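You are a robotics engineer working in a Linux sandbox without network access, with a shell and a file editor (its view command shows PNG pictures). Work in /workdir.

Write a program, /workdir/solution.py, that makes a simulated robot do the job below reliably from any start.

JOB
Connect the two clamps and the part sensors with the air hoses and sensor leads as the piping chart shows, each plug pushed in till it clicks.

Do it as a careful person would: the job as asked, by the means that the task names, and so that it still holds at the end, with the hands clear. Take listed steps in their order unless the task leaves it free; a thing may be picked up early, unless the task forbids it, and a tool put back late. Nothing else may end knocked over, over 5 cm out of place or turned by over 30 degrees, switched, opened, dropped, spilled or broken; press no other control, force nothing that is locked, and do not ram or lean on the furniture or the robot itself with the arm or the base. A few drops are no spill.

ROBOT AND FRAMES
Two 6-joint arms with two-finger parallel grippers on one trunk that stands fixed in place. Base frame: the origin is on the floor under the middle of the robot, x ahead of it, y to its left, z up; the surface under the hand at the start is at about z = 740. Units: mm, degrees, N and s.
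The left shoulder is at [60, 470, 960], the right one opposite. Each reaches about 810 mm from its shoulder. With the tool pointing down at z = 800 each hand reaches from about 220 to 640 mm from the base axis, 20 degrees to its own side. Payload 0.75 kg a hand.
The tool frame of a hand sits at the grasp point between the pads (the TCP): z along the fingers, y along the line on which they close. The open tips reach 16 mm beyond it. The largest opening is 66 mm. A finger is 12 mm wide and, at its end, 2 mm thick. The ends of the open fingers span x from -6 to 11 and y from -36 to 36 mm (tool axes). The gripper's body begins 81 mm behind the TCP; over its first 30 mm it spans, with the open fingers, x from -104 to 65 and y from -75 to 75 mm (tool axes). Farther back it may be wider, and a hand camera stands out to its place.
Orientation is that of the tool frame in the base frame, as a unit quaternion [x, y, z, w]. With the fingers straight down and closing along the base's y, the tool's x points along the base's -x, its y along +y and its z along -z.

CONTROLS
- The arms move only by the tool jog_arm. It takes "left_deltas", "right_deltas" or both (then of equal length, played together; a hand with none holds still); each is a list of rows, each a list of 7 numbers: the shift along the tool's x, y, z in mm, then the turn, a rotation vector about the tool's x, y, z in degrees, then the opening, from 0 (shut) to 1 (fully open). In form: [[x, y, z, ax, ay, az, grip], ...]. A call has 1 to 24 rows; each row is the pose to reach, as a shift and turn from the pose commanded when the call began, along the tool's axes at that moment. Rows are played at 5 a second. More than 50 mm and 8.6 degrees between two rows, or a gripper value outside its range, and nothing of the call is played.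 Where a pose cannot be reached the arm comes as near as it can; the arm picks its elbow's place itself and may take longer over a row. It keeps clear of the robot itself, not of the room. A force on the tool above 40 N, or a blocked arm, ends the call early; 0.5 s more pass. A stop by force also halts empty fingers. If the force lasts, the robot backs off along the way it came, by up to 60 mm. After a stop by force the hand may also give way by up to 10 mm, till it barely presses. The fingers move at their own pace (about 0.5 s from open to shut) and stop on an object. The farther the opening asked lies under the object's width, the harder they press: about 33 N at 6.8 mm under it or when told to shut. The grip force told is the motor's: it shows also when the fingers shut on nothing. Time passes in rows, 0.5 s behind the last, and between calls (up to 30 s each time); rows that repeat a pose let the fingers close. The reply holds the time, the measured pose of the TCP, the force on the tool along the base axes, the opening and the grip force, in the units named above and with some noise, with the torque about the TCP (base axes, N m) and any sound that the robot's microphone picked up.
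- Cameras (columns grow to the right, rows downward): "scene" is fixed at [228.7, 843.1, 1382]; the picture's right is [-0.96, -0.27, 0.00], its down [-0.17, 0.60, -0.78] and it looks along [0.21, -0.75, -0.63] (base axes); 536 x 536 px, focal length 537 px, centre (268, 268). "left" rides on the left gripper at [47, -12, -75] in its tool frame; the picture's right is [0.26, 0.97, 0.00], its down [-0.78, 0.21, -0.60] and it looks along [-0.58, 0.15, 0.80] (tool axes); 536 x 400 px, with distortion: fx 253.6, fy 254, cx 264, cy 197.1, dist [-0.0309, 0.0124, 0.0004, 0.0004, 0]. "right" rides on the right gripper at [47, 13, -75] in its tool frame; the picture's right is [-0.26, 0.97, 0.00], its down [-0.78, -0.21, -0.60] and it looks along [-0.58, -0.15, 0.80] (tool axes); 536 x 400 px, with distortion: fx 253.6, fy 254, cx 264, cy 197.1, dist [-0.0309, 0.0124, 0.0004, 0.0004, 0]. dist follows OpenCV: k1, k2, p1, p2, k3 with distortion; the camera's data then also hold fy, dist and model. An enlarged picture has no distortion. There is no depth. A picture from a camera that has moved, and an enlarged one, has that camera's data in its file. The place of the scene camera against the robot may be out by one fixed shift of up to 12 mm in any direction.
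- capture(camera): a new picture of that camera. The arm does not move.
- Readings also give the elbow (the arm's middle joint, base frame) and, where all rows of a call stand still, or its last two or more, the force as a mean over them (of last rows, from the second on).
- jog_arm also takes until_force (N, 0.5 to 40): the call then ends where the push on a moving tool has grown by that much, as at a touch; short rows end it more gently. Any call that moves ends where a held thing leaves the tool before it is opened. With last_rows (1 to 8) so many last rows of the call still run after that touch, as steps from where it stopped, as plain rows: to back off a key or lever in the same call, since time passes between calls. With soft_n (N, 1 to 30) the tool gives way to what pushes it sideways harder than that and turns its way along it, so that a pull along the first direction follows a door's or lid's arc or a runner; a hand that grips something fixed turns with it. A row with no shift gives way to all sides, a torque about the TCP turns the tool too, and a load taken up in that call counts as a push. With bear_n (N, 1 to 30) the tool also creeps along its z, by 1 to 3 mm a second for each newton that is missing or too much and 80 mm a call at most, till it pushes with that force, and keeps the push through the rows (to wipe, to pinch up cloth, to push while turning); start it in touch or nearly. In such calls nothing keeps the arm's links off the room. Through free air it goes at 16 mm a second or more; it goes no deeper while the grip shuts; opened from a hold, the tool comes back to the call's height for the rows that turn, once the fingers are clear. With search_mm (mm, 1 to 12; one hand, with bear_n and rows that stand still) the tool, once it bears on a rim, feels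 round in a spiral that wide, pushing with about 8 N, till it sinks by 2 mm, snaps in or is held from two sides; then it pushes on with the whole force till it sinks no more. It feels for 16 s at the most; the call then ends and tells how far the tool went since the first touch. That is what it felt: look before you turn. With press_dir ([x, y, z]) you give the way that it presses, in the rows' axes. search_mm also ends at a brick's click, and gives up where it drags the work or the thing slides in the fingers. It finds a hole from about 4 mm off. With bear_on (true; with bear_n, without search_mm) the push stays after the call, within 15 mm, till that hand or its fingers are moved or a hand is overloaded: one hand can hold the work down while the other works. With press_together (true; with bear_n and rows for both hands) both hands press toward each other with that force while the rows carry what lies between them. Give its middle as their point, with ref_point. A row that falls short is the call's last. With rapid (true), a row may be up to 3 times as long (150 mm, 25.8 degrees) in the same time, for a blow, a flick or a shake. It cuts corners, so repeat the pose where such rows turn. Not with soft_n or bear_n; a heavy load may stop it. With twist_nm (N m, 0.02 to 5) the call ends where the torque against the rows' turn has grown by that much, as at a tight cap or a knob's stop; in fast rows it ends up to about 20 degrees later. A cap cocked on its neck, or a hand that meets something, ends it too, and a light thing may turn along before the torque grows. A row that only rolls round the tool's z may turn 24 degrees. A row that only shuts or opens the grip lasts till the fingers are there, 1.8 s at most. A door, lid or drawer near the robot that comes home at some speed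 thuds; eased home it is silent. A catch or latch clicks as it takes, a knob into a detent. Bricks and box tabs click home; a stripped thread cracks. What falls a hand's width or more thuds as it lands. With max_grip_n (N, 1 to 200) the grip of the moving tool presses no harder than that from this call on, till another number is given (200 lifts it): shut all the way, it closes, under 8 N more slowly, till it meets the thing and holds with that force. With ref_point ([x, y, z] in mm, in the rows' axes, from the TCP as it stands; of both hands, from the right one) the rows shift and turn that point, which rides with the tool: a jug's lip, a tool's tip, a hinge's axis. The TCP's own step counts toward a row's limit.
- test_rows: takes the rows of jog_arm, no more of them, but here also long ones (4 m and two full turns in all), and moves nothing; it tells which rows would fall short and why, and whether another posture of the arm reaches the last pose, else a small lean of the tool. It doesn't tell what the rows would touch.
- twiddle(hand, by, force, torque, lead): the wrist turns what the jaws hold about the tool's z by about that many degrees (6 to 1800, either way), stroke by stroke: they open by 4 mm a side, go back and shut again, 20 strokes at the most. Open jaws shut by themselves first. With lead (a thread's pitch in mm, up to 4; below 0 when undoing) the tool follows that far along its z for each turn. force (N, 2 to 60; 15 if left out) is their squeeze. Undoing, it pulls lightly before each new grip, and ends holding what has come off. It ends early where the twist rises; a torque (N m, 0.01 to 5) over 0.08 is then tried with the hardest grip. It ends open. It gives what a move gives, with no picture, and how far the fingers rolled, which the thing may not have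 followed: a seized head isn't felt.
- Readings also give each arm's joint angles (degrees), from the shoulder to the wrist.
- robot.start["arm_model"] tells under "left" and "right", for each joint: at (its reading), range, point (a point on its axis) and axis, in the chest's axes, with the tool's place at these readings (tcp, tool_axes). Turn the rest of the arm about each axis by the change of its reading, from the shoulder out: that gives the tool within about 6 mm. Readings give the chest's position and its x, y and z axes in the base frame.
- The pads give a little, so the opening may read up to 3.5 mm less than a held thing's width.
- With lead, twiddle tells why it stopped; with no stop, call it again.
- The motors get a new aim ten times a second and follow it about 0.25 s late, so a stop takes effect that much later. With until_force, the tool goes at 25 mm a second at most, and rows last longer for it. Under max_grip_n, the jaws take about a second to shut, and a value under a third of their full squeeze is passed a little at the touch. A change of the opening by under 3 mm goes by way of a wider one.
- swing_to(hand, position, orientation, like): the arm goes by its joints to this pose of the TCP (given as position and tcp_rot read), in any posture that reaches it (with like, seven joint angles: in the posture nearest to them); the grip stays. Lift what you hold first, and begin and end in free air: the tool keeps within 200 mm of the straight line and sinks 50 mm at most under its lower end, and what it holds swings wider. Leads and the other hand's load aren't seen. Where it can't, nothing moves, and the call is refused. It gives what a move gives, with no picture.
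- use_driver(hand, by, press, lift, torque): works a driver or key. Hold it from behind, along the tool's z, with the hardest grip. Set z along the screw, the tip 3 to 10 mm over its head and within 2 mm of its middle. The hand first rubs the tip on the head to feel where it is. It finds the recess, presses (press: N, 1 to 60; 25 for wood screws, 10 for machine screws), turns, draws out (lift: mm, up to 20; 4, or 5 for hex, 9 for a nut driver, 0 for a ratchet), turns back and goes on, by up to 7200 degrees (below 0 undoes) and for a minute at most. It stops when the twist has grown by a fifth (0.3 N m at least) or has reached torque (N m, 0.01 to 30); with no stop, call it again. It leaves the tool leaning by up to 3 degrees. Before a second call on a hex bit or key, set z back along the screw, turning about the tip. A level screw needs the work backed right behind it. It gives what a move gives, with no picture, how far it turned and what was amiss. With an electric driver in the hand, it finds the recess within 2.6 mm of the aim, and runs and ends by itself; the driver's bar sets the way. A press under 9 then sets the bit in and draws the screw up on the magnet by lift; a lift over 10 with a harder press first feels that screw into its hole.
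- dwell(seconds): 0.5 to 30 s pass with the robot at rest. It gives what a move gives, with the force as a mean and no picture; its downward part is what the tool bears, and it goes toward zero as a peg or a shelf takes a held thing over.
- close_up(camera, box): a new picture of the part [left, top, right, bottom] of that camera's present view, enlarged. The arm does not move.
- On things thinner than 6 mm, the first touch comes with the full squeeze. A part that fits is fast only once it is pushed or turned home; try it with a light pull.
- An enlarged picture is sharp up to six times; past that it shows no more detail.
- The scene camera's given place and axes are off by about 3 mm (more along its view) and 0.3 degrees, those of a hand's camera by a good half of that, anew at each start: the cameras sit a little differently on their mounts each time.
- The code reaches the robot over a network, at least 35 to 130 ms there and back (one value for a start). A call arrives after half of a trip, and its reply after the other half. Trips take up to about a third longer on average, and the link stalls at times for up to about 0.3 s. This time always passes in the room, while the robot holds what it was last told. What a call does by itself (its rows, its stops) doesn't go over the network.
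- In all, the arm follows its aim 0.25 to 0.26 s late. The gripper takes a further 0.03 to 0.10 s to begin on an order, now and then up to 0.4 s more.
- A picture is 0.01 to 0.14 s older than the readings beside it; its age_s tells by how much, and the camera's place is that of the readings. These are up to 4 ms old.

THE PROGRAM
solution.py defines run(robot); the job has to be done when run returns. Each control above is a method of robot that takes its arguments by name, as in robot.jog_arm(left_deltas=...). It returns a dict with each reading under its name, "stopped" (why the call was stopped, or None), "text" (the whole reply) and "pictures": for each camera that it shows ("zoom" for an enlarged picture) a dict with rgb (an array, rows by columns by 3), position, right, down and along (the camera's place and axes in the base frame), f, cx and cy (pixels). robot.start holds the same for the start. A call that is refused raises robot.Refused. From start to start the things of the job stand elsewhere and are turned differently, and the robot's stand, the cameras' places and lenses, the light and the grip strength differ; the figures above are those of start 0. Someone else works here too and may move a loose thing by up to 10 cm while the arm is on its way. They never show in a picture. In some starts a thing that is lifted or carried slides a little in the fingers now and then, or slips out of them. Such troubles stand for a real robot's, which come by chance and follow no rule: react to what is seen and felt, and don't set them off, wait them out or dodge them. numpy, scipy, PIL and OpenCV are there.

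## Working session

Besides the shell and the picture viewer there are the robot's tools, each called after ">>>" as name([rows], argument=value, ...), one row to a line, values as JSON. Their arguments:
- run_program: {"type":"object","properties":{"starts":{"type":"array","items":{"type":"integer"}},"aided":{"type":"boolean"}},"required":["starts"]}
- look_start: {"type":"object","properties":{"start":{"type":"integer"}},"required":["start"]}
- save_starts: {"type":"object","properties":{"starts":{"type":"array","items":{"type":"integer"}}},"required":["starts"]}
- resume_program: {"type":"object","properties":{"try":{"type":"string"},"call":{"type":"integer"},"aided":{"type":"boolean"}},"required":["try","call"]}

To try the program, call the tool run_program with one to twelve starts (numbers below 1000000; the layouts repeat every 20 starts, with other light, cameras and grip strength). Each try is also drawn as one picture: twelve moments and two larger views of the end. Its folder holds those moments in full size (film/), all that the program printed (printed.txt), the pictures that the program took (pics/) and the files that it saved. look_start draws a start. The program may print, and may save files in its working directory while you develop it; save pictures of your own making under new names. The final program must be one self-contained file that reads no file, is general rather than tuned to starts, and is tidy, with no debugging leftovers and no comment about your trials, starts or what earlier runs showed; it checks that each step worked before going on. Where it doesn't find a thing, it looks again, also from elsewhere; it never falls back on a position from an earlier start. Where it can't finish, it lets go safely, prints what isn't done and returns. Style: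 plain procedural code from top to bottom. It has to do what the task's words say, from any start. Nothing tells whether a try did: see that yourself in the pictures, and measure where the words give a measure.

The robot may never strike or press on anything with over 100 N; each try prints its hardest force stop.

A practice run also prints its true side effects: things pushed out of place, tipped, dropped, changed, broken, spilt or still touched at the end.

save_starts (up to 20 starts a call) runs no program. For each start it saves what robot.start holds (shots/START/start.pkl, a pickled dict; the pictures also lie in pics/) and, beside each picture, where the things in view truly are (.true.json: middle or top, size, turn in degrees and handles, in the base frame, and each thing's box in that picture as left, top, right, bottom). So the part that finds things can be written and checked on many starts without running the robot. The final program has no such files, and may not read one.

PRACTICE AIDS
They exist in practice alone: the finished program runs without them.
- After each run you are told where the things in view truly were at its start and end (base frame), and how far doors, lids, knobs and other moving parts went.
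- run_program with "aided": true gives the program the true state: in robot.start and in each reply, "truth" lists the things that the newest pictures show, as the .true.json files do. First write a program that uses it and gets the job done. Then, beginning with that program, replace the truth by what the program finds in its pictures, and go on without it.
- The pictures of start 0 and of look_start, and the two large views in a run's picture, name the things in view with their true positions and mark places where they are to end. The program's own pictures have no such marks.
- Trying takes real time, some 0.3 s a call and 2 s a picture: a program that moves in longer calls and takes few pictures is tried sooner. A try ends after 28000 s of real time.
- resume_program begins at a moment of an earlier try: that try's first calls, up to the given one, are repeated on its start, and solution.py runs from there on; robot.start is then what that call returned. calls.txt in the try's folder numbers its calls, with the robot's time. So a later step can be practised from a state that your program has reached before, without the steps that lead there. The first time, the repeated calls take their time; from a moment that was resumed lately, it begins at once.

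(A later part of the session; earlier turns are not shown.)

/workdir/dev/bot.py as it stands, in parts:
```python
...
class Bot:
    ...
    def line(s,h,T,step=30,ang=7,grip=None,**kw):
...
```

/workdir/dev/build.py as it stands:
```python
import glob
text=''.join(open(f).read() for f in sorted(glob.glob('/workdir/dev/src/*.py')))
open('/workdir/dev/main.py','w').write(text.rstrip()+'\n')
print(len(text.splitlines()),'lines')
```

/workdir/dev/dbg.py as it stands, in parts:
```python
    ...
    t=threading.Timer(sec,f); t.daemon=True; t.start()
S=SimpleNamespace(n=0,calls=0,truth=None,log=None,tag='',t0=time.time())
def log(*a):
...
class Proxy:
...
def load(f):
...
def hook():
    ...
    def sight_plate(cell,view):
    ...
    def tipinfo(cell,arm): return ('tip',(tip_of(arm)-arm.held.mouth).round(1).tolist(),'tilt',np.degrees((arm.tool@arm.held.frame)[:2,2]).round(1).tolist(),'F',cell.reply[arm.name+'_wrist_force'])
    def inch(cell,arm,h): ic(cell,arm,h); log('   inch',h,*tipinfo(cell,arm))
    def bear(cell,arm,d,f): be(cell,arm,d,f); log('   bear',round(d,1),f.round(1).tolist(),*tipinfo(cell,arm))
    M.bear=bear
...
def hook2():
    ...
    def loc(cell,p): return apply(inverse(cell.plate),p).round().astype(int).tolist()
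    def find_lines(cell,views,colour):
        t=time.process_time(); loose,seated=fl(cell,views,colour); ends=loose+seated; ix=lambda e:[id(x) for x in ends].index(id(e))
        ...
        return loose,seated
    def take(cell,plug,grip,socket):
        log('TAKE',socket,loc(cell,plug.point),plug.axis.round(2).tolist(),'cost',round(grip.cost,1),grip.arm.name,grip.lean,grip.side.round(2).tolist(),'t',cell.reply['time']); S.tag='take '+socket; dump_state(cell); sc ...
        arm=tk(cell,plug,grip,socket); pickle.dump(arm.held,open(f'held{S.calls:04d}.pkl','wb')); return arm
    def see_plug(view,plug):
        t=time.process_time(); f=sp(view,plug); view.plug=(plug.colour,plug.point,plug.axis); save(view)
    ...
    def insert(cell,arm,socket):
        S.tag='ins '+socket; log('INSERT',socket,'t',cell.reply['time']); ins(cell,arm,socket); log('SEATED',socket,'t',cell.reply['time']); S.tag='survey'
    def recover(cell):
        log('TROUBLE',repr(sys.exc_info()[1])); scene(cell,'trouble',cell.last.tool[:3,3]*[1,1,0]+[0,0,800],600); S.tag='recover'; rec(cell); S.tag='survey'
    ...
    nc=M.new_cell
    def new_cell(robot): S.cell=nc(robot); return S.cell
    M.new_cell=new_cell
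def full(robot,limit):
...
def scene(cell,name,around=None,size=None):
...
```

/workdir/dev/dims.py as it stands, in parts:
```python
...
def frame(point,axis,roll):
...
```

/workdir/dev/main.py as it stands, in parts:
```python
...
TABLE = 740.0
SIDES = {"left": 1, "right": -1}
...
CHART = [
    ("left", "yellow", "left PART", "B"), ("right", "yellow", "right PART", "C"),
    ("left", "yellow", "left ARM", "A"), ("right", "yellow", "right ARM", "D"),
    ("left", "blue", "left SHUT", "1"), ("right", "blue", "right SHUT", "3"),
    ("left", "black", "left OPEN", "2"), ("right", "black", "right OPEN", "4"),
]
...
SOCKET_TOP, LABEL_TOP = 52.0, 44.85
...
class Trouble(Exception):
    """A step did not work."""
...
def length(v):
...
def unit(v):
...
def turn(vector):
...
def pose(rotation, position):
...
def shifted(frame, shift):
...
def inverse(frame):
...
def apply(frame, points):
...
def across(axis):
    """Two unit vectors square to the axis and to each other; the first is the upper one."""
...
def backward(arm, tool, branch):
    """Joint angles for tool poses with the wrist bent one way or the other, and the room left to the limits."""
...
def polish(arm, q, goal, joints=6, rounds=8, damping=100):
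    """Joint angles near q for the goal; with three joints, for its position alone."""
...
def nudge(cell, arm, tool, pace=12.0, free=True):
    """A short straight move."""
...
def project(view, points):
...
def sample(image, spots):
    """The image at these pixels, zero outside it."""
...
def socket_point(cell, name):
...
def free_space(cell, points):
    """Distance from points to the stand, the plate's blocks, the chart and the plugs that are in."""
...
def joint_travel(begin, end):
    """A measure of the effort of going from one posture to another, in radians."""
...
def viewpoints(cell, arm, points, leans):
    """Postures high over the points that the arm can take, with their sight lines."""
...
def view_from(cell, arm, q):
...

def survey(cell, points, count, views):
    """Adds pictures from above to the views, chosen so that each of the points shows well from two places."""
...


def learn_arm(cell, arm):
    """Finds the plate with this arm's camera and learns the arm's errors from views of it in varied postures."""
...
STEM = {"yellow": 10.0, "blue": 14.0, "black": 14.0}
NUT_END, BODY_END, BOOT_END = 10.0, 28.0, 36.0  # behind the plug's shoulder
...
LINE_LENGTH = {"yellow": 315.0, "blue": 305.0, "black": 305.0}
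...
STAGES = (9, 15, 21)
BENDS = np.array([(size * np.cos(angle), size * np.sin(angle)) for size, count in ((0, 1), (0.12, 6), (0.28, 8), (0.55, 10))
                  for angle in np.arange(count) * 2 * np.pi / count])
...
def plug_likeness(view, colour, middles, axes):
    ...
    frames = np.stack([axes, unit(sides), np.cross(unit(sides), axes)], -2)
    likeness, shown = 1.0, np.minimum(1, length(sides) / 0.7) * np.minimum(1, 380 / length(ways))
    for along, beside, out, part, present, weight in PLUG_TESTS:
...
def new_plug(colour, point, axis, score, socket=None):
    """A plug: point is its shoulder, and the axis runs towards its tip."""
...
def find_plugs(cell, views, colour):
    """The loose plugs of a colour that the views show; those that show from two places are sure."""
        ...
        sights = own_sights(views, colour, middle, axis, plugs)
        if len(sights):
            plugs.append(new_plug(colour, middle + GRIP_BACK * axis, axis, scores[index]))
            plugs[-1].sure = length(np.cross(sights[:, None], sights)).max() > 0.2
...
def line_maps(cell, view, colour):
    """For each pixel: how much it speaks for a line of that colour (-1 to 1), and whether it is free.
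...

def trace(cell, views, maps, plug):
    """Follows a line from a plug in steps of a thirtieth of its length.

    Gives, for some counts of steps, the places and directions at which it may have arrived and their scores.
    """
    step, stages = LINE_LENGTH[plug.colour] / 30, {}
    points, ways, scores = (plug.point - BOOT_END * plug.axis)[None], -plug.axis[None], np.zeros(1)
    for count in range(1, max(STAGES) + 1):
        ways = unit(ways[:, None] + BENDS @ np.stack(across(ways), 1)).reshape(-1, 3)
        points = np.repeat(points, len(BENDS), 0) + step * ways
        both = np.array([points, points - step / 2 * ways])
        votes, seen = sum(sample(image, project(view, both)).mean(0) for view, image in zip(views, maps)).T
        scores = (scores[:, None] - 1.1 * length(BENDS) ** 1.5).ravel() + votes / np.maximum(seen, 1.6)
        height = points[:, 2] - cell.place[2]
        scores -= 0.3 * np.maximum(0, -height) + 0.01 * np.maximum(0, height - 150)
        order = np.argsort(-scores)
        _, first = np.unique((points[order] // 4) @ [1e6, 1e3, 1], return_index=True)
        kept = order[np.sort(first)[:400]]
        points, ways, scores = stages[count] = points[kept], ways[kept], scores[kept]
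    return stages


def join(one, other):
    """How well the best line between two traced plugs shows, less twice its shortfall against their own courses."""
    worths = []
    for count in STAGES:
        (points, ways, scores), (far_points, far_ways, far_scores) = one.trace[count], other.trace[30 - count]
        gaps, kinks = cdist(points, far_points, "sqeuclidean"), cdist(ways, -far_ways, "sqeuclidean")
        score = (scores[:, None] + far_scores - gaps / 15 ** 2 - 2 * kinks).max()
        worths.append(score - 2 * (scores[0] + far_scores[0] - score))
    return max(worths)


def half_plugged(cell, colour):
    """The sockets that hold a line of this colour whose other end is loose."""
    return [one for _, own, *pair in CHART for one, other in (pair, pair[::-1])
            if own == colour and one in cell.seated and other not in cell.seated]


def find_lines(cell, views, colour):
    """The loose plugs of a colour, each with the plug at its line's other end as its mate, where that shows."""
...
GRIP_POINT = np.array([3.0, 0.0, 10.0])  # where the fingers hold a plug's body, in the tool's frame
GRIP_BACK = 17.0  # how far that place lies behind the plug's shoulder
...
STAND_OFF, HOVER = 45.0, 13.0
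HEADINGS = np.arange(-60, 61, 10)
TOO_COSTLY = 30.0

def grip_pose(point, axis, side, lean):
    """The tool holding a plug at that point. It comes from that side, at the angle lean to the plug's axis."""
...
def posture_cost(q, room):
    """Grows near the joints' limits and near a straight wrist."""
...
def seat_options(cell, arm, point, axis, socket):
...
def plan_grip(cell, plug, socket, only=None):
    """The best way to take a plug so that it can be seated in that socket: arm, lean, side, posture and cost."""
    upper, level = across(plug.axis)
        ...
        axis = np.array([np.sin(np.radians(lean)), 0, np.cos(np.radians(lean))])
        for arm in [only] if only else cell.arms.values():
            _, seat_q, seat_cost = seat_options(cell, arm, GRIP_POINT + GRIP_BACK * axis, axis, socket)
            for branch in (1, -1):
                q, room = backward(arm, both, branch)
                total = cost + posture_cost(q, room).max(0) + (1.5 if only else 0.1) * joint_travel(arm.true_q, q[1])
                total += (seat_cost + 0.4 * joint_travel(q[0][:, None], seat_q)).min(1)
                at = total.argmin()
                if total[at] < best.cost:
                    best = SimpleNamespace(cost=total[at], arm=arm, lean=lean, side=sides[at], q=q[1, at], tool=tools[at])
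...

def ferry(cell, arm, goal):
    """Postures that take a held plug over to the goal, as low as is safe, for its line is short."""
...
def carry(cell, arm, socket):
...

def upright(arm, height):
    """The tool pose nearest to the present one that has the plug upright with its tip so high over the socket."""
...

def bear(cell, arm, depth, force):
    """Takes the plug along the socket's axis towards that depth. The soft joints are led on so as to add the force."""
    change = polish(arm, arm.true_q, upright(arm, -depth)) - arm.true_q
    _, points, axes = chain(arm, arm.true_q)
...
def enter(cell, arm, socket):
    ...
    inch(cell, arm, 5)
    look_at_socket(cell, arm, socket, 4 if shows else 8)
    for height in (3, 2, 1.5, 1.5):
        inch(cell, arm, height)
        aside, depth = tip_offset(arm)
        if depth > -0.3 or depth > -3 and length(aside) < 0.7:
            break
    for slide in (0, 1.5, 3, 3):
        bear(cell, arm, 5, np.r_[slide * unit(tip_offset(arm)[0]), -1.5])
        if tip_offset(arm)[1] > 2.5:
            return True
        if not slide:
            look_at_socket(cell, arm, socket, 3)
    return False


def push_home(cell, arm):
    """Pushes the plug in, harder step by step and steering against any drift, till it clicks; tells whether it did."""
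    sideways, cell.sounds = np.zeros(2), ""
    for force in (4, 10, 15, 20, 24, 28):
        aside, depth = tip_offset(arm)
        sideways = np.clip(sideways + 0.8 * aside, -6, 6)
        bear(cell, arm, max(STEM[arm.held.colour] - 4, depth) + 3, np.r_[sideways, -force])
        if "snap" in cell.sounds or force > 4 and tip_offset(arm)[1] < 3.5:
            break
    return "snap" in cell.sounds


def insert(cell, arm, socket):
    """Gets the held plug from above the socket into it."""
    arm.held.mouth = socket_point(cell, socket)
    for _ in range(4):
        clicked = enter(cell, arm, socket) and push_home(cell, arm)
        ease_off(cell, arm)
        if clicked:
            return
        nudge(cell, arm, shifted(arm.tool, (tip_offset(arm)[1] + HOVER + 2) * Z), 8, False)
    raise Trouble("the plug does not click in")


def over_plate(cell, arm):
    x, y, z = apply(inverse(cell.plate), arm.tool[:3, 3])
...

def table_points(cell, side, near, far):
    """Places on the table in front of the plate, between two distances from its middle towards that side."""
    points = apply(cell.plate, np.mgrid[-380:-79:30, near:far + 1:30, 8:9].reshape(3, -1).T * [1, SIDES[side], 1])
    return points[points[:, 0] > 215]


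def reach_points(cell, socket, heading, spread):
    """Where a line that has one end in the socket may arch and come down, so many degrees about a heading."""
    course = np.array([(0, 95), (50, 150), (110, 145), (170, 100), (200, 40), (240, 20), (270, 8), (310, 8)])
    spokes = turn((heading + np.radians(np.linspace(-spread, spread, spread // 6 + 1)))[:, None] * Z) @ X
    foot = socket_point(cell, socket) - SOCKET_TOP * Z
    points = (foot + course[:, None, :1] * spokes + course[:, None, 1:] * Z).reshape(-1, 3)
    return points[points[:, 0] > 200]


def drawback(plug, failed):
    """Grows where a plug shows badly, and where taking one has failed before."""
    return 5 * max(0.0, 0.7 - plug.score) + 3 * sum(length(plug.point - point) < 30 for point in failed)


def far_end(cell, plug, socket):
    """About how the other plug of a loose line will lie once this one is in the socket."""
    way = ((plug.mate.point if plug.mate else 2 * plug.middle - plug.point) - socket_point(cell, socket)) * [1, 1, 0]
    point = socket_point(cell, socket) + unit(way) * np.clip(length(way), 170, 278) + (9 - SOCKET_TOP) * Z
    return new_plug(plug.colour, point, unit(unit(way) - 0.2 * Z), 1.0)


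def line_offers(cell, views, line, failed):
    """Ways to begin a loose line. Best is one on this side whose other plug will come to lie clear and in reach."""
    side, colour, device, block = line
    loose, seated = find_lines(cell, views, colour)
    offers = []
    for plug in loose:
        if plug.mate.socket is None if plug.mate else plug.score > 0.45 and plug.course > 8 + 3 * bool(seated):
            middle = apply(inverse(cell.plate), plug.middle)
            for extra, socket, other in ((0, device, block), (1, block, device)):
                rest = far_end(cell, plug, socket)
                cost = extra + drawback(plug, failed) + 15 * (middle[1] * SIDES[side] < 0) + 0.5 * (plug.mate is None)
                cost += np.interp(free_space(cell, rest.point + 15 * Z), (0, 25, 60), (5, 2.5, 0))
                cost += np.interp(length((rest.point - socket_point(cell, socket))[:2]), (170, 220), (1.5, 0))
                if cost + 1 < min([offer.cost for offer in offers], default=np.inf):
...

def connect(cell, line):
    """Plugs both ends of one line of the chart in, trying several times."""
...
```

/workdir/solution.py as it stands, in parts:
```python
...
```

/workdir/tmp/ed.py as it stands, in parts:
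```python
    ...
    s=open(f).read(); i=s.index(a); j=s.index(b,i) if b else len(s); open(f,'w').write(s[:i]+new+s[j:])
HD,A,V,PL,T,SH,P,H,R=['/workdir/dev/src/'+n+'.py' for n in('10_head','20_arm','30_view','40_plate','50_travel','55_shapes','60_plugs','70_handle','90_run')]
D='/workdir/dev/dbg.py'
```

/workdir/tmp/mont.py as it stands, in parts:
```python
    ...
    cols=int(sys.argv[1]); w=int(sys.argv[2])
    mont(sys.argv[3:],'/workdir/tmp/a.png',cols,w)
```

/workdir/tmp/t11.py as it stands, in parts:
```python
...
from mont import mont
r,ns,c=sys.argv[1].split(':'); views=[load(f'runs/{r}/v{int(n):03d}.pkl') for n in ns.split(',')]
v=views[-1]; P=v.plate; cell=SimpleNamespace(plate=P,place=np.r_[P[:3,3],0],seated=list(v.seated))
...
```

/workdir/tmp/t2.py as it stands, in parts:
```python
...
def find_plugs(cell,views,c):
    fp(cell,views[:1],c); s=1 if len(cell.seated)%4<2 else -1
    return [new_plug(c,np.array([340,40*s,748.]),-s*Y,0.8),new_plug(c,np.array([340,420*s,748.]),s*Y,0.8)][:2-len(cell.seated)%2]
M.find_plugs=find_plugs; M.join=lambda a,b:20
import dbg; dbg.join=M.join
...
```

```bash
cd /workdir; cp -r dev/src dev/src_022; cat > tmp/e1.py <<'E'
import sys; sys.path.insert(0,'tmp')
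from ed import *
# survey with directions
between(T,'def survey(','def learn_arm','''def survey(cell, views, count, points, axes):
    """Adds pictures from above to the views, chosen so that lines along the axes at the points show from two places."""
    def broadside(ways):
        return np.minimum(1, length(np.cross(ways, axes)) / 0.8) ** 2

    choices = [(arm, *viewpoints(cell, arm, points, (-38, -20, 0))) for arm in cell.arms.values()]
    for _ in range(count):
        offers = []
        for arm, q, ways, shows in choices:
            worth, cover = shows ** 2 * broadside(ways), np.zeros(len(points))
            for view in views:
                sights = points - view.pose[:3, 3]
                seen = sample(view.free, project(view, points)) * np.minimum(1, 340 / length(sights)) ** 4
                seen = seen * broadside(unit(sights))
                worth = worth * (1 - seen * np.maximum(0, 1 - length(np.cross(ways, unit(sights))) / 0.3))
                cover += seen
            worth = (worth * 0.5 ** cover).mean(1) / (0.5 ** cover).mean() - 0.025 * joint_travel(arm.true_q, q)
            if len(q):
                offers.append((worth.max() - 0.08 * (arm is not cell.last), arm, q[worth.argmax()]))
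        if offers:
            views.append(view_from(cell, *max(offers, key=lambda offer: offer[0])[1:]))
            sight_plate(cell, views[-1])


''')
sub(P,"np.minimum(1, length(sides) / 0.7) *","np.minimum(1, length(sides) / 0.72) ** 2.5 *")
between(P,'def trace(','def see_plug','''def trace(cell, views, maps, plug):
    """Follows a line from a plug in thirty steps.

    Gives, for each count of steps, the courses that it may have taken, their last directions and their scores.
    """
    step, stages = LINE_LENGTH[plug.colour] / 30, {}
    courses, ways, scores = (plug.point - BOOT_END * plug.axis)[None, None], -plug.axis[None], np.zeros(1)
    for count in range(1, 31):
        ways = unit(ways[:, None] + BENDS @ np.stack(across(ways), 1)).reshape(-1, 3)
        points = np.repeat(courses[:, -1], len(BENDS), 0) + step * ways
        both = np.array([points, points - step / 2 * ways])
        votes, seen = sum(sample(image, project(view, both)).mean(0) for view, image in zip(views, maps)).T
        scores = (scores[:, None] - 1.1 * length(BENDS) ** 1.5).ravel() + votes / np.maximum(seen, 1.6)
        height = points[:, 2] - cell.place[2]
        scores -= 0.3 * np.maximum(0, -height) + 0.01 * np.maximum(0, height - 150)
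        order = np.argsort(-scores)
        _, first = np.unique((points[order] // 4) @ [1e6, 1e3, 1], return_index=True)
        kept = order[np.sort(first)[:400 if count <= max(STAGES) else 150]]
        courses = np.concatenate([courses[kept // len(BENDS)], points[kept, None]], 1)
        stages[count] = courses, ways, scores = courses, ways[kept], scores[kept]
    return stages


def join(one, other):
    """The best line between two traced plugs: its course, and its score less twice the shortfall against their own."""
    offers = []
    for count in STAGES:
        (courses, ways, scores), (far_courses, far_ways, far_scores) = one.trace[count], other.trace[30 - count]
        gaps, kinks = cdist(courses[:, -1], far_courses[:, -1], "sqeuclidean"), cdist(ways, -far_ways, "sqeuclidean")
        sums = scores[:, None] + far_scores - gaps / 15 ** 2 - 2 * kinks
        near, far = np.unravel_index(sums.argmax(), sums.shape)
        offers.append((np.vstack([courses[near], far_courses[far, -2::-1]]), 3 * sums.max() - 2 * (scores[0] + far_scores[0])))
    return max(offers, key=lambda offer: offer[1])


def half_plugged(cell, colour):
    """The sockets that hold a line of this colour whose other end is loose."""
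    return [one for _, own, *pair in CHART for one, other in (pair, pair[::-1])
            if own == colour and one in cell.seated and other not in cell.seated]


def find_lines(cell, views, colour, least):
    """The ends of this colour's open lines: loose plugs that show so well at least, and those in sockets.

    Each gets its line's course, a worth for how well that shows and, as its mate, the plug at the other end if found.
    """
    ends = [plug for plug in find_plugs(cell, views, colour) if plug.score > least][:10]
    ends += [new_plug(colour, socket_point(cell, name), -Z, 1.0, name) for name in half_plugged(cell, colour)]
    maps = [line_maps(cell, view, colour) for view in views]
    for end in ends:
        end.trace = trace(cell, views, maps, end)
        end.course, end.worth = end.trace[30][0][0], end.trace[15][2][0]
    lines = [(*join(one, other), one, other) for k, one in enumerate(ends) for other in ends[:k]
             if length(one.point - other.point) < LINE_LENGTH[colour] + 2 * BOOT_END + 15]
    for course, worth, one, other in sorted(lines, key=lambda line: -line[1] - 20 * line[2].score * line[3].score):
        if worth > 11 and one.mate is None and other.mate is None:
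            one.mate, one.course, other.mate, other.course = other, course, one, course[::-1]
            one.worth = other.worth = worth
    return ends


''')
sub(P,'''        if len(sights):
            plugs.append(''','''        seated = [length(middle - socket_point(cell, name) - GRIP_BACK * Z) for name in cell.seated]
        if len(sights) and min(seated, default=99) > 16:
            plugs.append(''')
# grips without a socket
between(H,'''        for arm in [only] if only''','''                at = total.argmin()''','''        for arm in [only] if only else cell.arms.values():
            seats = seat_options(cell, arm, GRIP_POINT + GRIP_BACK * axis, axis, socket) if socket else None
            for branch in (1, -1):
                q, room = backward(arm, both, branch)
                total = cost + posture_cost(q, room).max(0) + (1.5 if only else 0.1) * joint_travel(arm.true_q, q[1])
                if seats:
                    total += (seats[2] + 0.4 * joint_travel(q[0][:, None], seats[1])).min(1)
''')
sub(H,'so that it can be seated in that socket: arm','so that it can be seated in that socket, if any: arm')
sub(H,'def ferry(cell, arm, goal):','''def pull_free(cell, arm, spot):
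    """Lifts the held line till it hangs clear of all others, and trails it down again with its far end at the spot."""
    held, origin = arm.held, apply(arm.tool, GRIP_POINT)
    axis = unit((arm.tool @ held.frame)[:3, 2] * [1, 1, 0])
    way = np.copysign(1, axis @ cell.plate[:3, 1]) * cell.plate[:3, 1]
    over = origin - 170 * axis
    over[0] = np.clip(over[0], 290, max(290, cell.place[0] - 150))
    level = float(np.degrees(np.arccos(held.frame[2, 2])))
    postures = [arm.true_q]
    for point, direction, height, lean in (
            (origin - 30 * axis, axis, origin[2] - cell.place[2] + 110, level), (over, way, 375, level - 15),
            (spot + 100 * way, way, 375, level - 15), (spot + 270 * way, way, 230, level - 10),
            (spot + 350 * way, way, 55, level), (spot + 358 * way, way, 9, level)):
        tool = grip_pose(np.r_[point[:2], cell.place[2] + height], direction, Z, np.array(lean))
        postures.append(polish(arm, postures[-1], tool, 6, 14))
    drive(cell, arm, postures[1:-1], 22)
    held.source = postures[-1]


def ferry(cell, arm, goal):''')
between(H,'def upright(','def inch(','''def upright(arm, height, sway=np.zeros(3)):
    """The tool pose nearest to the present one that has the plug upright with its tip so high over the socket."""
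    held = arm.held
    axis = (arm.tool @ held.frame)[:3, 2]
    rotation = turn(sway) @ turn(unit(np.cross(axis, -Z)) * np.arccos(np.clip(-axis[2], -1, 1))) @ arm.tool[:3, :3]
    return pose(rotation, held.mouth + height * Z - rotation @ apply(held.frame, STEM[held.colour] * Z))


''')
sub(H,'''def bear(cell, arm, depth, force):''','''def bear(cell, arm, depth, force, sway):''')
sub(H,'upright(arm, -depth)) - arm.true_q','upright(arm, -depth, sway)) - arm.true_q')
between(H,'''    look_at_socket(cell, arm, socket, 4 if shows else 8)''','def over_plate','''    look_at_socket(cell, arm, socket, 4 if shows else 8)
    for height in (3, 2, 1.5, 1.5):
        inch(cell, arm, height)
        aside, depth = tip_offset(arm)
        if depth < -9:
            raise Trouble(f"something is in the way at {socket}")
        if depth > -0.3 or depth > -3 and length(aside) < 0.7:
            break
    for slide, sway in zip((0, 1.5, 3, 3), SWAYS[2:]):
        bear(cell, arm, 5, np.r_[slide * unit(tip_offset(arm)[0]), -1.5], sway * (tip_offset(arm)[1] > 1.2))
        if tip_offset(arm)[1] > 2.5:
            return True
        if not slide:
            look_at_socket(cell, arm, socket, 3)
    return tip_offset(arm)[1] > 1.5


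def push_home(cell, arm):
    """Pushes the plug in till it clicks, harder step by step, steering against drift and rocking it if it sticks."""
    sideways, cell.sounds = np.zeros(2), ""
    for force, sway in zip((4, 10, 15, 15, 18, 21, 24), SWAYS):
        aside, depth = tip_offset(arm)
        sideways = np.clip(sideways + 0.8 * aside, -6, 6)
        try:
            bear(cell, arm, max(STEM[arm.held.colour] - 4, depth) + 3, np.r_[sideways, -force], sway)
        except Trouble:
            break
        if "snap" in cell.sounds or force > 4 and tip_offset(arm)[1] < 2.5:
            break
    return "snap" in cell.sounds


def insert(cell, arm, socket):
    """Gets the held plug from above the socket into it."""
    arm.held.mouth = socket_point(cell, socket)
    for _ in range(4):
        clicked = enter(cell, arm, socket) and push_home(cell, arm)
        if clicked:
            cell.seated.append(socket)
            arm.held = None
        ease_off(cell, arm)
        if clicked:
            return
        nudge(cell, arm, shifted(arm.tool, (tip_offset(arm)[1] + HOVER + 2) * Z), 8, False)
    raise Trouble("the plug does not click in")


''')
sub(H,'TOO_COSTLY = 30.0','SWAYS = np.radians([(0, 0, 0)] * 3 + [(0, 2, 3), (0, -2, -3), (2, 0, 3), (-2, 0, -3)])\nTOO_COSTLY = 30.0')
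between(R,'def table_points','def recover','''def table_points(cell, side, near, far):
    """Places on the table in front of the plate, between two distances from its middle towards that side."""
    points = apply(cell.plate, np.mgrid[-380:-79:30, near:far + 1:30, 8:9].reshape(3, -1).T * [1, SIDES[side], 1])
    return points[points[:, 0] > 215], Y


def arch_points(cell, socket, heading, spread):
    """Where and how a line that has one end in the socket may arch and come down, so many degrees about a heading."""
    course = np.array([(0, 95), (50, 150), (110, 145), (170, 100), (200, 40), (225, 20), (250, 12), (290, 8)])
    slopes = np.radians([90, 20, -20, -45, -45, -40, -25, 0])[:, None, None]
    spokes = turn((heading + np.radians(np.linspace(-spread, spread, spread // 6 + 1)))[:, None] * Z) @ X
    points = socket_point(cell, socket) + course[:, None, :1] * spokes + (course[:, None, 1:] - SOCKET_TOP) * Z
    return points[points[..., 0] > 200], (np.cos(slopes) * spokes + np.sin(slopes) * Z)[points[..., 0] > 200]


def points_round(point, axis):
    return point + np.mgrid[-30:31:30, -30:31:30, :1].reshape(3, -1).T, axis


def drawback(plug, failed):
    """Grows where a plug shows badly, and where taking one has failed before."""
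    return 5 * max(0.0, 0.7 - plug.score) + 3 * sum(length(plug.point - point) < 30 for point in failed)


def outline(plug):
    """Points along a line in the table's plane, from the tip of this plug to the tip of the other."""
    reaches = np.arange(-45, 0, 9)[:, None]
    parts = [plug.course[0] - reaches * plug.axis, plug.course]
    if plug.mate:
        parts.append(plug.course[-1] - reaches * plug.mate.axis)
    return np.vstack(parts)[:, :2]


def crowding(plug, plugs):
    """How near the other loose lines come to this plug, and to its line."""
    others = [outline(other) for other in plugs if other is not plug and other is not plug.mate]
    gaps = cdist(outline(plug), np.vstack(others + [np.zeros(2)])).min(1)
    return gaps[1:6].min(), gaps.min()


def on_plate(cell, plug):
    x, y, _ = apply(inverse(cell.plate), np.vstack([plug.point, plug.course[:31 if plug.mate else 20]])).T
    return ((x > -66) & (x < 110) & (np.abs(y) < 320)).sum() > 2


def free_lane(cell, plug, plugs):
    """Where the far end should lie if the line is laid down in front of the plate, away from the others."""
    side = np.sign(apply(inverse(cell.plate), plug.course[15])[1])
    far_y = cell.place[1] + 230 * side - np.copysign(180, plug.axis @ cell.plate[:3, 1])
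    others = np.vstack([outline(other) for other in plugs if not on_plate(cell, other)] + [np.zeros(2)])
    others = others[np.abs(others[:, 1] - cell.place[1] - 230 * side) < 200, 0]
    lanes = np.linspace(270, max(270, cell.place[0] - 135), 20)
    return np.array([lanes[np.abs(lanes[:, None] - others).min(1, initial=60).argmax()], far_y, TABLE])


def far_end(cell, plug, socket, trailed):
    """About how the other plug of a loose line will lie once this one is in the socket."""
    way = (plug.course[-1] + 36 * unit(plug.course[-1] - plug.course[-4]) - socket_point(cell, socket)) * [1, 1, 0]
    if trailed:
        way = cell.plate[:3, :3] @ (-190, np.copysign(195, -plug.axis @ cell.plate[:3, 1]), 0)
    point = socket_point(cell, socket) + unit(way) * np.clip(length(way), 200, 278) + (9 - SOCKET_TOP) * Z
    return new_plug(plug.colour, point, unit(unit(way) - 0.3 * Z), 1.0)


def new_offer(cost, plug, grip, socket, spot=None, rest=None):
    """A step: take the plug; trail its line to the spot, if any; then put it in the socket, if any, or lay it down."""
    return SimpleNamespace(cost=cost, plug=plug, grip=grip, socket=socket, spot=spot, rest=rest)


def line_offers(cell, views, line, failed):
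    """Ways to begin a loose line, or first to clear one off the plate.

    Best is a line on this side whose plug lies free, and whose other plug will come to lie clear and in reach.
    """
    side, colour, device, block = line
    plugs = [plug for own in STEM for plug in find_lines(cell, views, own, 0.3)
             if not plug.socket and (not plug.mate.socket if plug.mate else plug.score > 0.4 and plug.worth > 7)]
    offers = []
    for plug in plugs:
        plug_gap, line_gap = crowding(plug, plugs)
        base = drawback(plug, failed) + np.interp(plug_gap, (6, 13, 24), (6, 2, 0)) + 0.5 * (plug.mate is None)
        if not plug.mate and plug.worth < 11 and half_plugged(cell, plug.colour):
            continue
        if on_plate(cell, plug) and plug.sure:
            grip = plan_grip(cell, plug, None)
            offers.append(new_offer(base + grip.cost - 7, plug, grip, None, free_lane(cell, plug, plugs)))
        elif plug.colour == colour:
            base += 15 * (apply(inverse(cell.plate), plug.course[15])[1] * SIDES[side] < 0)
            trailed = line_gap < 13 or on_plate(cell, plug)
            for extra, socket, other in ((0, device, block), (1, block, device)):
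                rest = far_end(cell, plug, socket, trailed)
                cost = base + extra + 2.5 * (rest.axis[1] * SIDES[side] < 0)
                cost += np.interp(free_space(cell, rest.point + 15 * Z), (0, 25, 60), (5, 2.5, 0))
                if cost + 1 < min([offer.cost for offer in offers], default=np.inf):
                    grip = plan_grip(cell, plug, socket)
                    cost += grip.cost + min(plan_grip(cell, rest, other).cost - 2, 12)
                    offers.append(new_offer(cost, plug, grip, socket, rest.point if trailed else None, rest.point))
    return offers


def seek_line(cell, line, failed):
    """Looks at one region after another till it sees for sure a good way to begin a line."""
    views = []
    for near, far, count, bearable in ((-30, 510, 3, 7), (-30, 510, 1, 12), (-150, 450, 1, 16), (-510, 0, 3, TOO_COSTLY)):
        region = table_points(cell, line[0], near, far)
        for looked_closer in (False, True):
            survey(cell, views, 1 if looked_closer else count, *region)
            best = min(line_offers(cell, views, line, failed), key=lambda offer: offer.cost, default=None)
            if best is None or best.cost > bearable:
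                break
            if best.plug.sure or looked_closer:
                return best
            region = points_round(best.plug.point, best.plug.axis)
    raise Trouble("no loose line for it shows within reach")


def seek_end(cell, line):
    """Follows a line that has one plug in to its other plug, and gives the way to finish it."""
    socket, begun = sorted(line[2:], key=lambda name: name in cell.seated)
    way = cell.rests[begun] - socket_point(cell, begun)
    views, region = [], None
    for count, spread in ((2, 18), (1, 0), (1, 0), (2, 54), (1, 0), (1, 0), (2, 180), (1, 0)):
        survey(cell, views, count, *(arch_points(cell, begun, np.arctan2(way[1], way[0]), spread) if spread else region))
        end, = [end for end in find_lines(cell, views, line[1], 0.25) if end.socket == begun]
        plug, axis = end.mate, unit(end.course[-1] - end.course[-4])
        if plug and not plug.socket and plug.sure and plug.score + end.worth / 60 > 0.62:
            grip = plan_grip(cell, plug, socket)
            if grip.cost > TOO_COSTLY:
                raise Trouble(f"the free end of the line at {begun} is out of reach")
            return new_offer(0, plug, grip, socket)
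        points, _ = points_round(np.maximum(end.course[-1] + 20 * axis, (200, -900, TABLE + 10)), axis)
        region = np.vstack([points, end.course[15::3]]), axis
    raise Trouble(f"the free end of the line at {begun} does not show")


''')
between(R,'def connect','def new_cell','''def advance(cell, line, failed):
    """Does the next step for a line of the chart."""
    offer = seek_end(cell, line) if set(line[2:]) & set(cell.seated) else seek_line(cell, line, failed)
    failed.append(offer.plug.point)
    arm = take(cell, offer.plug, offer.grip, offer.socket)
    if offer.spot is not None:
        pull_free(cell, arm, offer.spot)
    if offer.socket:
        cell.rests[offer.socket] = offer.rest
        carry(cell, arm, offer.socket)
        insert(cell, arm, offer.socket)
    else:
        put_back(cell, arm)
    let_go(cell, arm)


def connect(cell, line):
    """Plugs both ends of one line of the chart in, trying several times."""
    failed = []
    for _ in range(6):
        try:
            if not set(line[2:]) <= set(cell.seated):
                advance(cell, line, failed)
        except Trouble as trouble:
            print(f"{line[2]} to {line[3]}: {trouble}")
            recover(cell)


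''')
# logging
between(D,'    def find_lines(cell,views,colour):','    def take(cell','''    def find_lines(cell,views,colour,least):
        t=time.process_time(); ends=fl(cell,views,colour,least); ix=lambda e:[id(x) for x in ends].index(id(e))
        log('LINES',colour,[v.name for v in views],f'{time.process_time()-t:.1f}s')
        for k,p in enumerate(ends): log('    ',k,p.socket or '',round(p.score,2),'S' if p.sure else '-',loc(cell,p.point),p.axis.round(2).tolist(),'w',round(p.worth,1),*(('to',loc(cell,p.course[-1])) if p.mate is None else ('mate',ix(p.mate))))
        return ends
    lo,pf=M.line_offers,M.pull_free
    def line_offers(cell,*a):
        o=lo(cell,*a)
        for x in o: log('   offer',round(x.cost,1),x.plug.colour,loc(cell,x.plug.point),x.socket,round(x.grip.cost,1),None if x.spot is None else loc(cell,x.spot))
        return o
    def pull_free(cell,arm,spot):
        log('PULL',loc(cell,spot)); dr=M.drive; c=apply(cell.plate,np.array([-150,0.6*loc(cell,spot)[1],150]))
        def drive(cell,arm,ps,pace):
            if S.film:
                for k,p in enumerate(ps): dr(cell,arm,[p],pace); scene(cell,f'pull{k}',c,800)
            else: dr(cell,arm,ps,pace); scene(cell,'pull',c,800)
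        M.drive=drive
        try: pf(cell,arm,spot)
        finally: M.drive=dr
    M.line_offers,M.pull_free=line_offers,pull_free
''')
sub(D,"S.tag='take '+socket","S.tag=f'take {socket}'")
sub(D,"S=SimpleNamespace(n=0,","S=SimpleNamespace(film=False,n=0,")
sub(D,"def bear(cell,arm,d,f): be(cell,arm,d,f)","def bear(cell,arm,d,f,s): be(cell,arm,d,f,s)")
sub(D,"log('SEATED',socket,'t',cell.reply['time']); S.tag='survey'","log('SEATED',socket,'t',cell.reply['time']); S.tag='survey'")
E
python3 tmp/e1.py && python3 dev/build.py
cat > tmp/t8.py <<'E'
import sys,glob; sys.path.insert(0,'/workdir/dev'); sys.path.insert(0,'/workdir/tmp')
from dbg import *
from mont import mont
def mkcell(views,r):
    v=views[-1]; P=v.plate; st=pickle.load(open(f'/workdir/shots/{int(r.split("start")[1])%20}/start.pkl','rb'))
    cell=new_cell(SimpleNamespace(start=st)); cell.plate=P; cell.place=np.r_[P[:3,3],np.arctan2(P[1,0],P[0,0])]; cell.seated=list(getattr(v,'seated',[])); return cell
ims=[]
loc=lambda p:None if p is None else apply(inverse(cell.plate),p).round().astype(int).tolist()
for a in sys.argv[2:]:
    r,ns,*cs=a.split(':'); views=[load(f'runs/{r}/v{int(n):03d}.pkl') for n in ns.split(',')]; cell=mkcell(views,r)
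    out=[v.rgb[:,:,::-1].astype(np.uint8).copy() for v in views]
    print(a,[getattr(v,'rims',0) for v in views],cell.seated[-2:])
    found=[]; fl=M.find_lines
    def fl2(*a): e=fl(*a); found.append(e); return e
    M.find_lines=fl2
    for c in cs or ['yellow']:
        if c.isdigit():
            t=time.time()
            for x in sorted(line_offers(cell,views,CHART[int(c)],[]),key=lambda o:o.cost)[:3]: print('   offer',round(x.cost,1),x.plug.colour,loc(x.plug.point),x.socket,round(x.grip.cost,1),loc(x.spot),loc(x.rest),f'{time.time()-t:.1f}s')
        else: fl2(cell,views,c,0.25)
    M.find_lines=fl
    for ends in found:
        ix=lambda e:[id(x) for x in ends].index(id(e))
        if not cs or not cs[0].isdigit() or os.environ.get('V'):
          for k,p in enumerate(ends): print('   ',k,p.colour[:3],p.socket or '',round(p.score,2),'S' if p.sure else '-',loc(p.point),p.axis.round(2).tolist(),'w',round(p.worth,1),*(('to',loc(p.course[-1])) if p.mate is None else ('mate',ix(p.mate))))
        for v,im in zip(views,out):
            for k,p in enumerate(ends):
                cv2.polylines(im,[project(v,p.course).round().astype(np.int32)],False,(0,0,255) if p.mate else (255,0,255),1)
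                s=project(v,np.array([p.point+10*p.axis,p.point-28*p.axis])).round().astype(int).tolist()
                cv2.line(im,s[0],s[1],(0,255,0),1); cv2.putText(im,f'{k}',(s[0][0]+6,s[0][1]),0,0.5,(0,0,255),1)
    for v,im in zip(views,out): cv2.putText(im,f'{r[-2:]} {v.name} {v.armname[0]}',(3,14),0,0.5,(0,0,255),1)
    ims+=out
mont(ims,'tmp/a.png',int(sys.argv[1]),480)
E
timeout 300 python3 tmp/t8.py 3 022_start0:11,12,13:0 022_start2:11,12,13:0 022_start14:11,12,13:0 022_start17:11,12,13:0
```

```text
1644 lines
022_start0:11,12,13:0 [83, 242, 31] []
   offer 3.8 yellow [-138, 483, 10] left PART 2.1 [-150, -33, 9] [-150, -33, 9] 6.0s
   offer 4.0 yellow [-98, 391, 8] left PART 2.3 [-150, -33, 9] [-150, -33, 9] 6.0s
   offer 4.7 yellow [-97, -120, 11] B 2.6 [-150, 213, 9] [-150, 213, 9] 6.0s
022_start2:11,12,13:0 [70, 208, 28] []
   offer 2.6 yellow [-162, 427, 8] B 1.8 None [-163, 42, 9] 5.0s
   offer 2.7 yellow [-109, 16, 11] left PART 2.4 [-150, 357, 9] [-150, 357, 9] 5.0s
   offer 3.7 yellow [-162, 427, 8] left PART 2.0 None [-163, 42, 9] 5.0s
022_start14:11,12,13:0 [179, 178, 57] []
   offer 3.3 yellow [-126, 49, 9] left PART 1.4 None [-78, 414, 9] 5.5s
   offer 4.0 yellow [-169, 39, 11] left PART 1.7 [-150, 357, 9] [-150, 357, 9] 5.5s
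   offer 5.1 yellow [-169, 39, 11] B 3.3 [-150, 213, 9] [-150, 213, 9] 5.5s
022_start17:11,12,13:0 [160, 223, 53] []
   offer 3.0 yellow [-122, 83, 9] left PART 1.5 [-150, 357, 9] [-150, 357, 9] 6.0s
   offer 3.1 yellow [-162, 50, 10] left PART 1.6 [-150, 357, 9] [-150, 357, 9] 6.0s
   offer 3.9 yellow [-107, 468, 8] left PART 2.0 [-150, -33, 9] [-150, -33, 9] 6.0s
```

View /workdir/tmp/a.png

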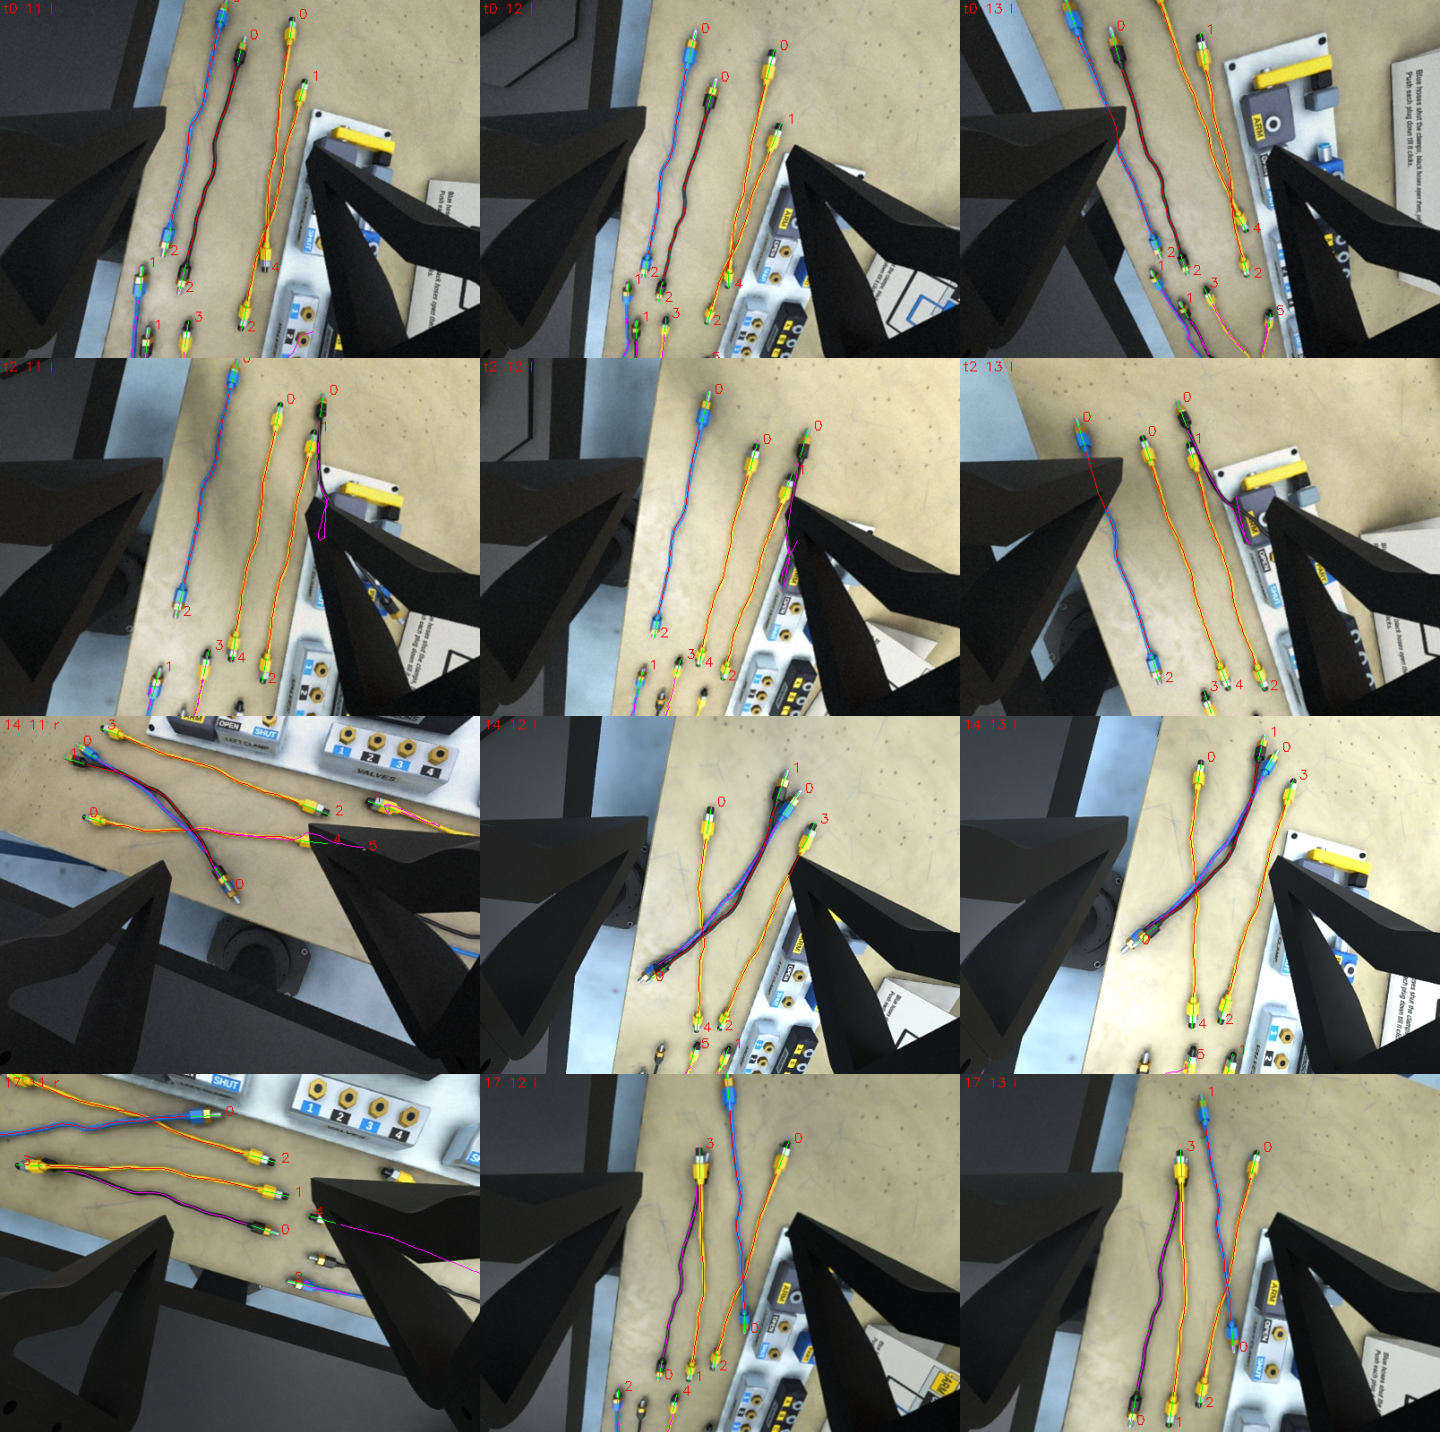

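```bash
cd /workdir; cat > tmp/e2.py <<'E'
import sys; sys.path.insert(0,'tmp')
from ed import *
sub(R,"((x > -66) & (x < 110) & (np.abs(y) < 320)).sum() > 2","((x > -72) & (x < 110) & (np.abs(y) < 345)).sum() > 2")
between(R,'''            trailed = line_gap < 13''','''def seek_line''','''            for extra, socket, other in ((0, device, block), (1, block, device)):
                for trailed in (True,) if line_gap < 13 or on_plate(cell, plug) else (False, True):
                    rest = far_end(cell, plug, socket, trailed)
                    cost = base + extra + 1.5 * trailed + np.interp(rest.axis[1] * SIDES[side], (-0.6, -0.3, 0.3, 0.55), (2.5, 5, 3, 0))
                    cost += np.interp(free_space(cell, rest.point + 15 * Z), (0, 25, 60), (5, 2.5, 0))
                    if cost + 1 < min([offer.cost for offer in offers], default=np.inf):
                        grip = plan_grip(cell, plug, socket)
                        cost += grip.cost + min(plan_grip(cell, rest, other).cost - 2, 12)
                        offers.append(new_offer(cost, plug, grip, socket, rest.point if trailed else None, rest.point))
    return offers


''')
between(R,'def table_points','def arch_points','''def lying_points(cell, side, front, back, near, far):
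    """Places where lines may lie, between two depths and two distances from the plate's middle towards that side."""
    points = np.mgrid[front:back + 1:30, near:far + 1:30, 8:9].reshape(3, -1).T * [1, SIDES[side], 1]
    points = apply(cell.plate, points + 45 * Z * (points[:, :1] > -70))
    return points[points[:, 0] > 215], Y


''')
between(R,'''    for near, far, count, bearable in''','''        for looked_closer''','''    for *bounds, count, bearable in ((-380, -80, -30, 510, 3, 9), (-380, -80, -30, 510, 1, 12), (-110, 100, -90, 420, 2, 16),
                                     (-380, -80, -510, 0, 3, 16), (-110, 100, -420, 0, 2, TOO_COSTLY)):
        region = lying_points(cell, line[0], *bounds)
''')
sub('tmp/t2.py',"M.join=lambda a,b:20","M.join=lambda a,b:(np.linspace(a.point,b.point,31),20)")
sub('tmp/t2.py',"fp(cell,views[:1],c); s=","fp(cell,views[:1],c)\n    if c!='yellow': return []\n    s=")
sub('tmp/t2.py',"M.find_plugs=find_plugs;","M.find_plugs=lambda *a:[(setattr(p,'sure',True),p)[1] for p in find_plugs(*a)]; M.crowding=lambda *a:(30,5);")
E
python3 tmp/e2.py; python3 dev/build.py; V=1 timeout 300 python3 tmp/t8.py 3 022_start2:11,12,13:0 | grep -v yel\ ; timeout 500 python3 tmp/t2.py 0 2>&1 | tail; grep -A3 PULL tmp/dry/log.txt | cut -c1-170 | head
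```

```text
1646 lines
022_start2:11,12,13:0 [70, 208, 28] []
   offer 3.4 yellow [-162, 42, 11] left PART 1.9 None [-128, 383, 9] 5.3s
   offer 4.2 yellow [-109, 16, 11] left PART 2.4 [-150, 357, 9] [-150, 357, 9] 5.3s
   offer 4.6 yellow [-162, 427, 8] left PART 2.0 None [-163, 42, 9] 5.3s
    0 blu  0.9 S [-243, 471, 9] [0.03, 1.0, -0.02] w 26.9 mate 2
    1 blu  0.44 S [-263, -1, 12] [0.0, 0.38, -0.93] w 9.2 to [-248, 164, 287]
    2 blu  0.36 S [-253, 99, 11] [-0.01, -1.0, 0.1] w 26.9 mate 0
    0 bla  0.87 S [-95, 463, 11] [-0.03, 1.0, 0.01] w 13.0 to [-54, 309, 6]
left PART to B: the plug does not show in the fingers
Not plugged in: 1, 2, 3, 4, A, D, left SHUT, left OPEN, left ARM, right SHUT, right OPEN, right ARM
rows 1012
[c42 v15 4s] PULL [-150, 357, 9]
[c44 v15 4s]   reply jog_arm None | heard snap []
[c44 v15 4s]   drive left [358.0, 20.0, 802.0] len 45 err [0.3, 0.5, -7.4] dq [-0.01, 0.98, -0.34, 0.1, -0.21, -0.12] q [-48.0, 38.0, 94.0, -47.0, 31.0, -100.0] F [-0.4, 
[c46 v15 4s]   reply jog_arm None | heard snap []
--
[c118 v32 10s] PULL [-150, -357, 9]
[c119 v32 10s]   reply jog_arm None | heard snap []
[c120 v32 10s]   reply jog_arm None | heard snap []
[c120 v32 10s]   drive right [358.0, -10.0, 802.0] len 55 err [0.3, -0.5, -7.5] dq [0.01, 0.98, -0.33, -0.14, -0.21, 0.11] q [50.0, 38.0, 93.0, 46.0, 29.0, 104.0] F [-0.2
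```

```bash
cd /workdir; python3 - <<'E'
import sys; sys.path.insert(0,'tmp')
from ed import *
sub(R,"np.vstack([plug.point, plug.course[:31 if plug.mate else 20]])","plug.course")
E
python3 dev/build.py; V=1 timeout 300 python3 tmp/t8.py 3 022_start2:11,12,13:0 | grep offer; cat > solution.py <<'E'
import sys; sys.path.insert(0,'/workdir/dev')
from dbg import *
def run(robot):
    S.film=True; M.CHART_ALL=M.CHART; co=M.connect
    M.connect=lambda cell,line: co(cell,line) if line in (M.CHART[0],M.CHART[2]) else None
    full(robot,560)
E
```

```text
1646 lines
   offer -5.1 black [-95, 463, 11] None 0.5 [-295, 52, 0] None 5.5s
   offer 3.4 yellow [-162, 42, 11] left PART 1.9 None [-128, 383, 9] 5.5s
   offer 4.2 yellow [-109, 16, 11] left PART 2.4 [-150, 357, 9] [-150, 357, 9] 5.5s
```

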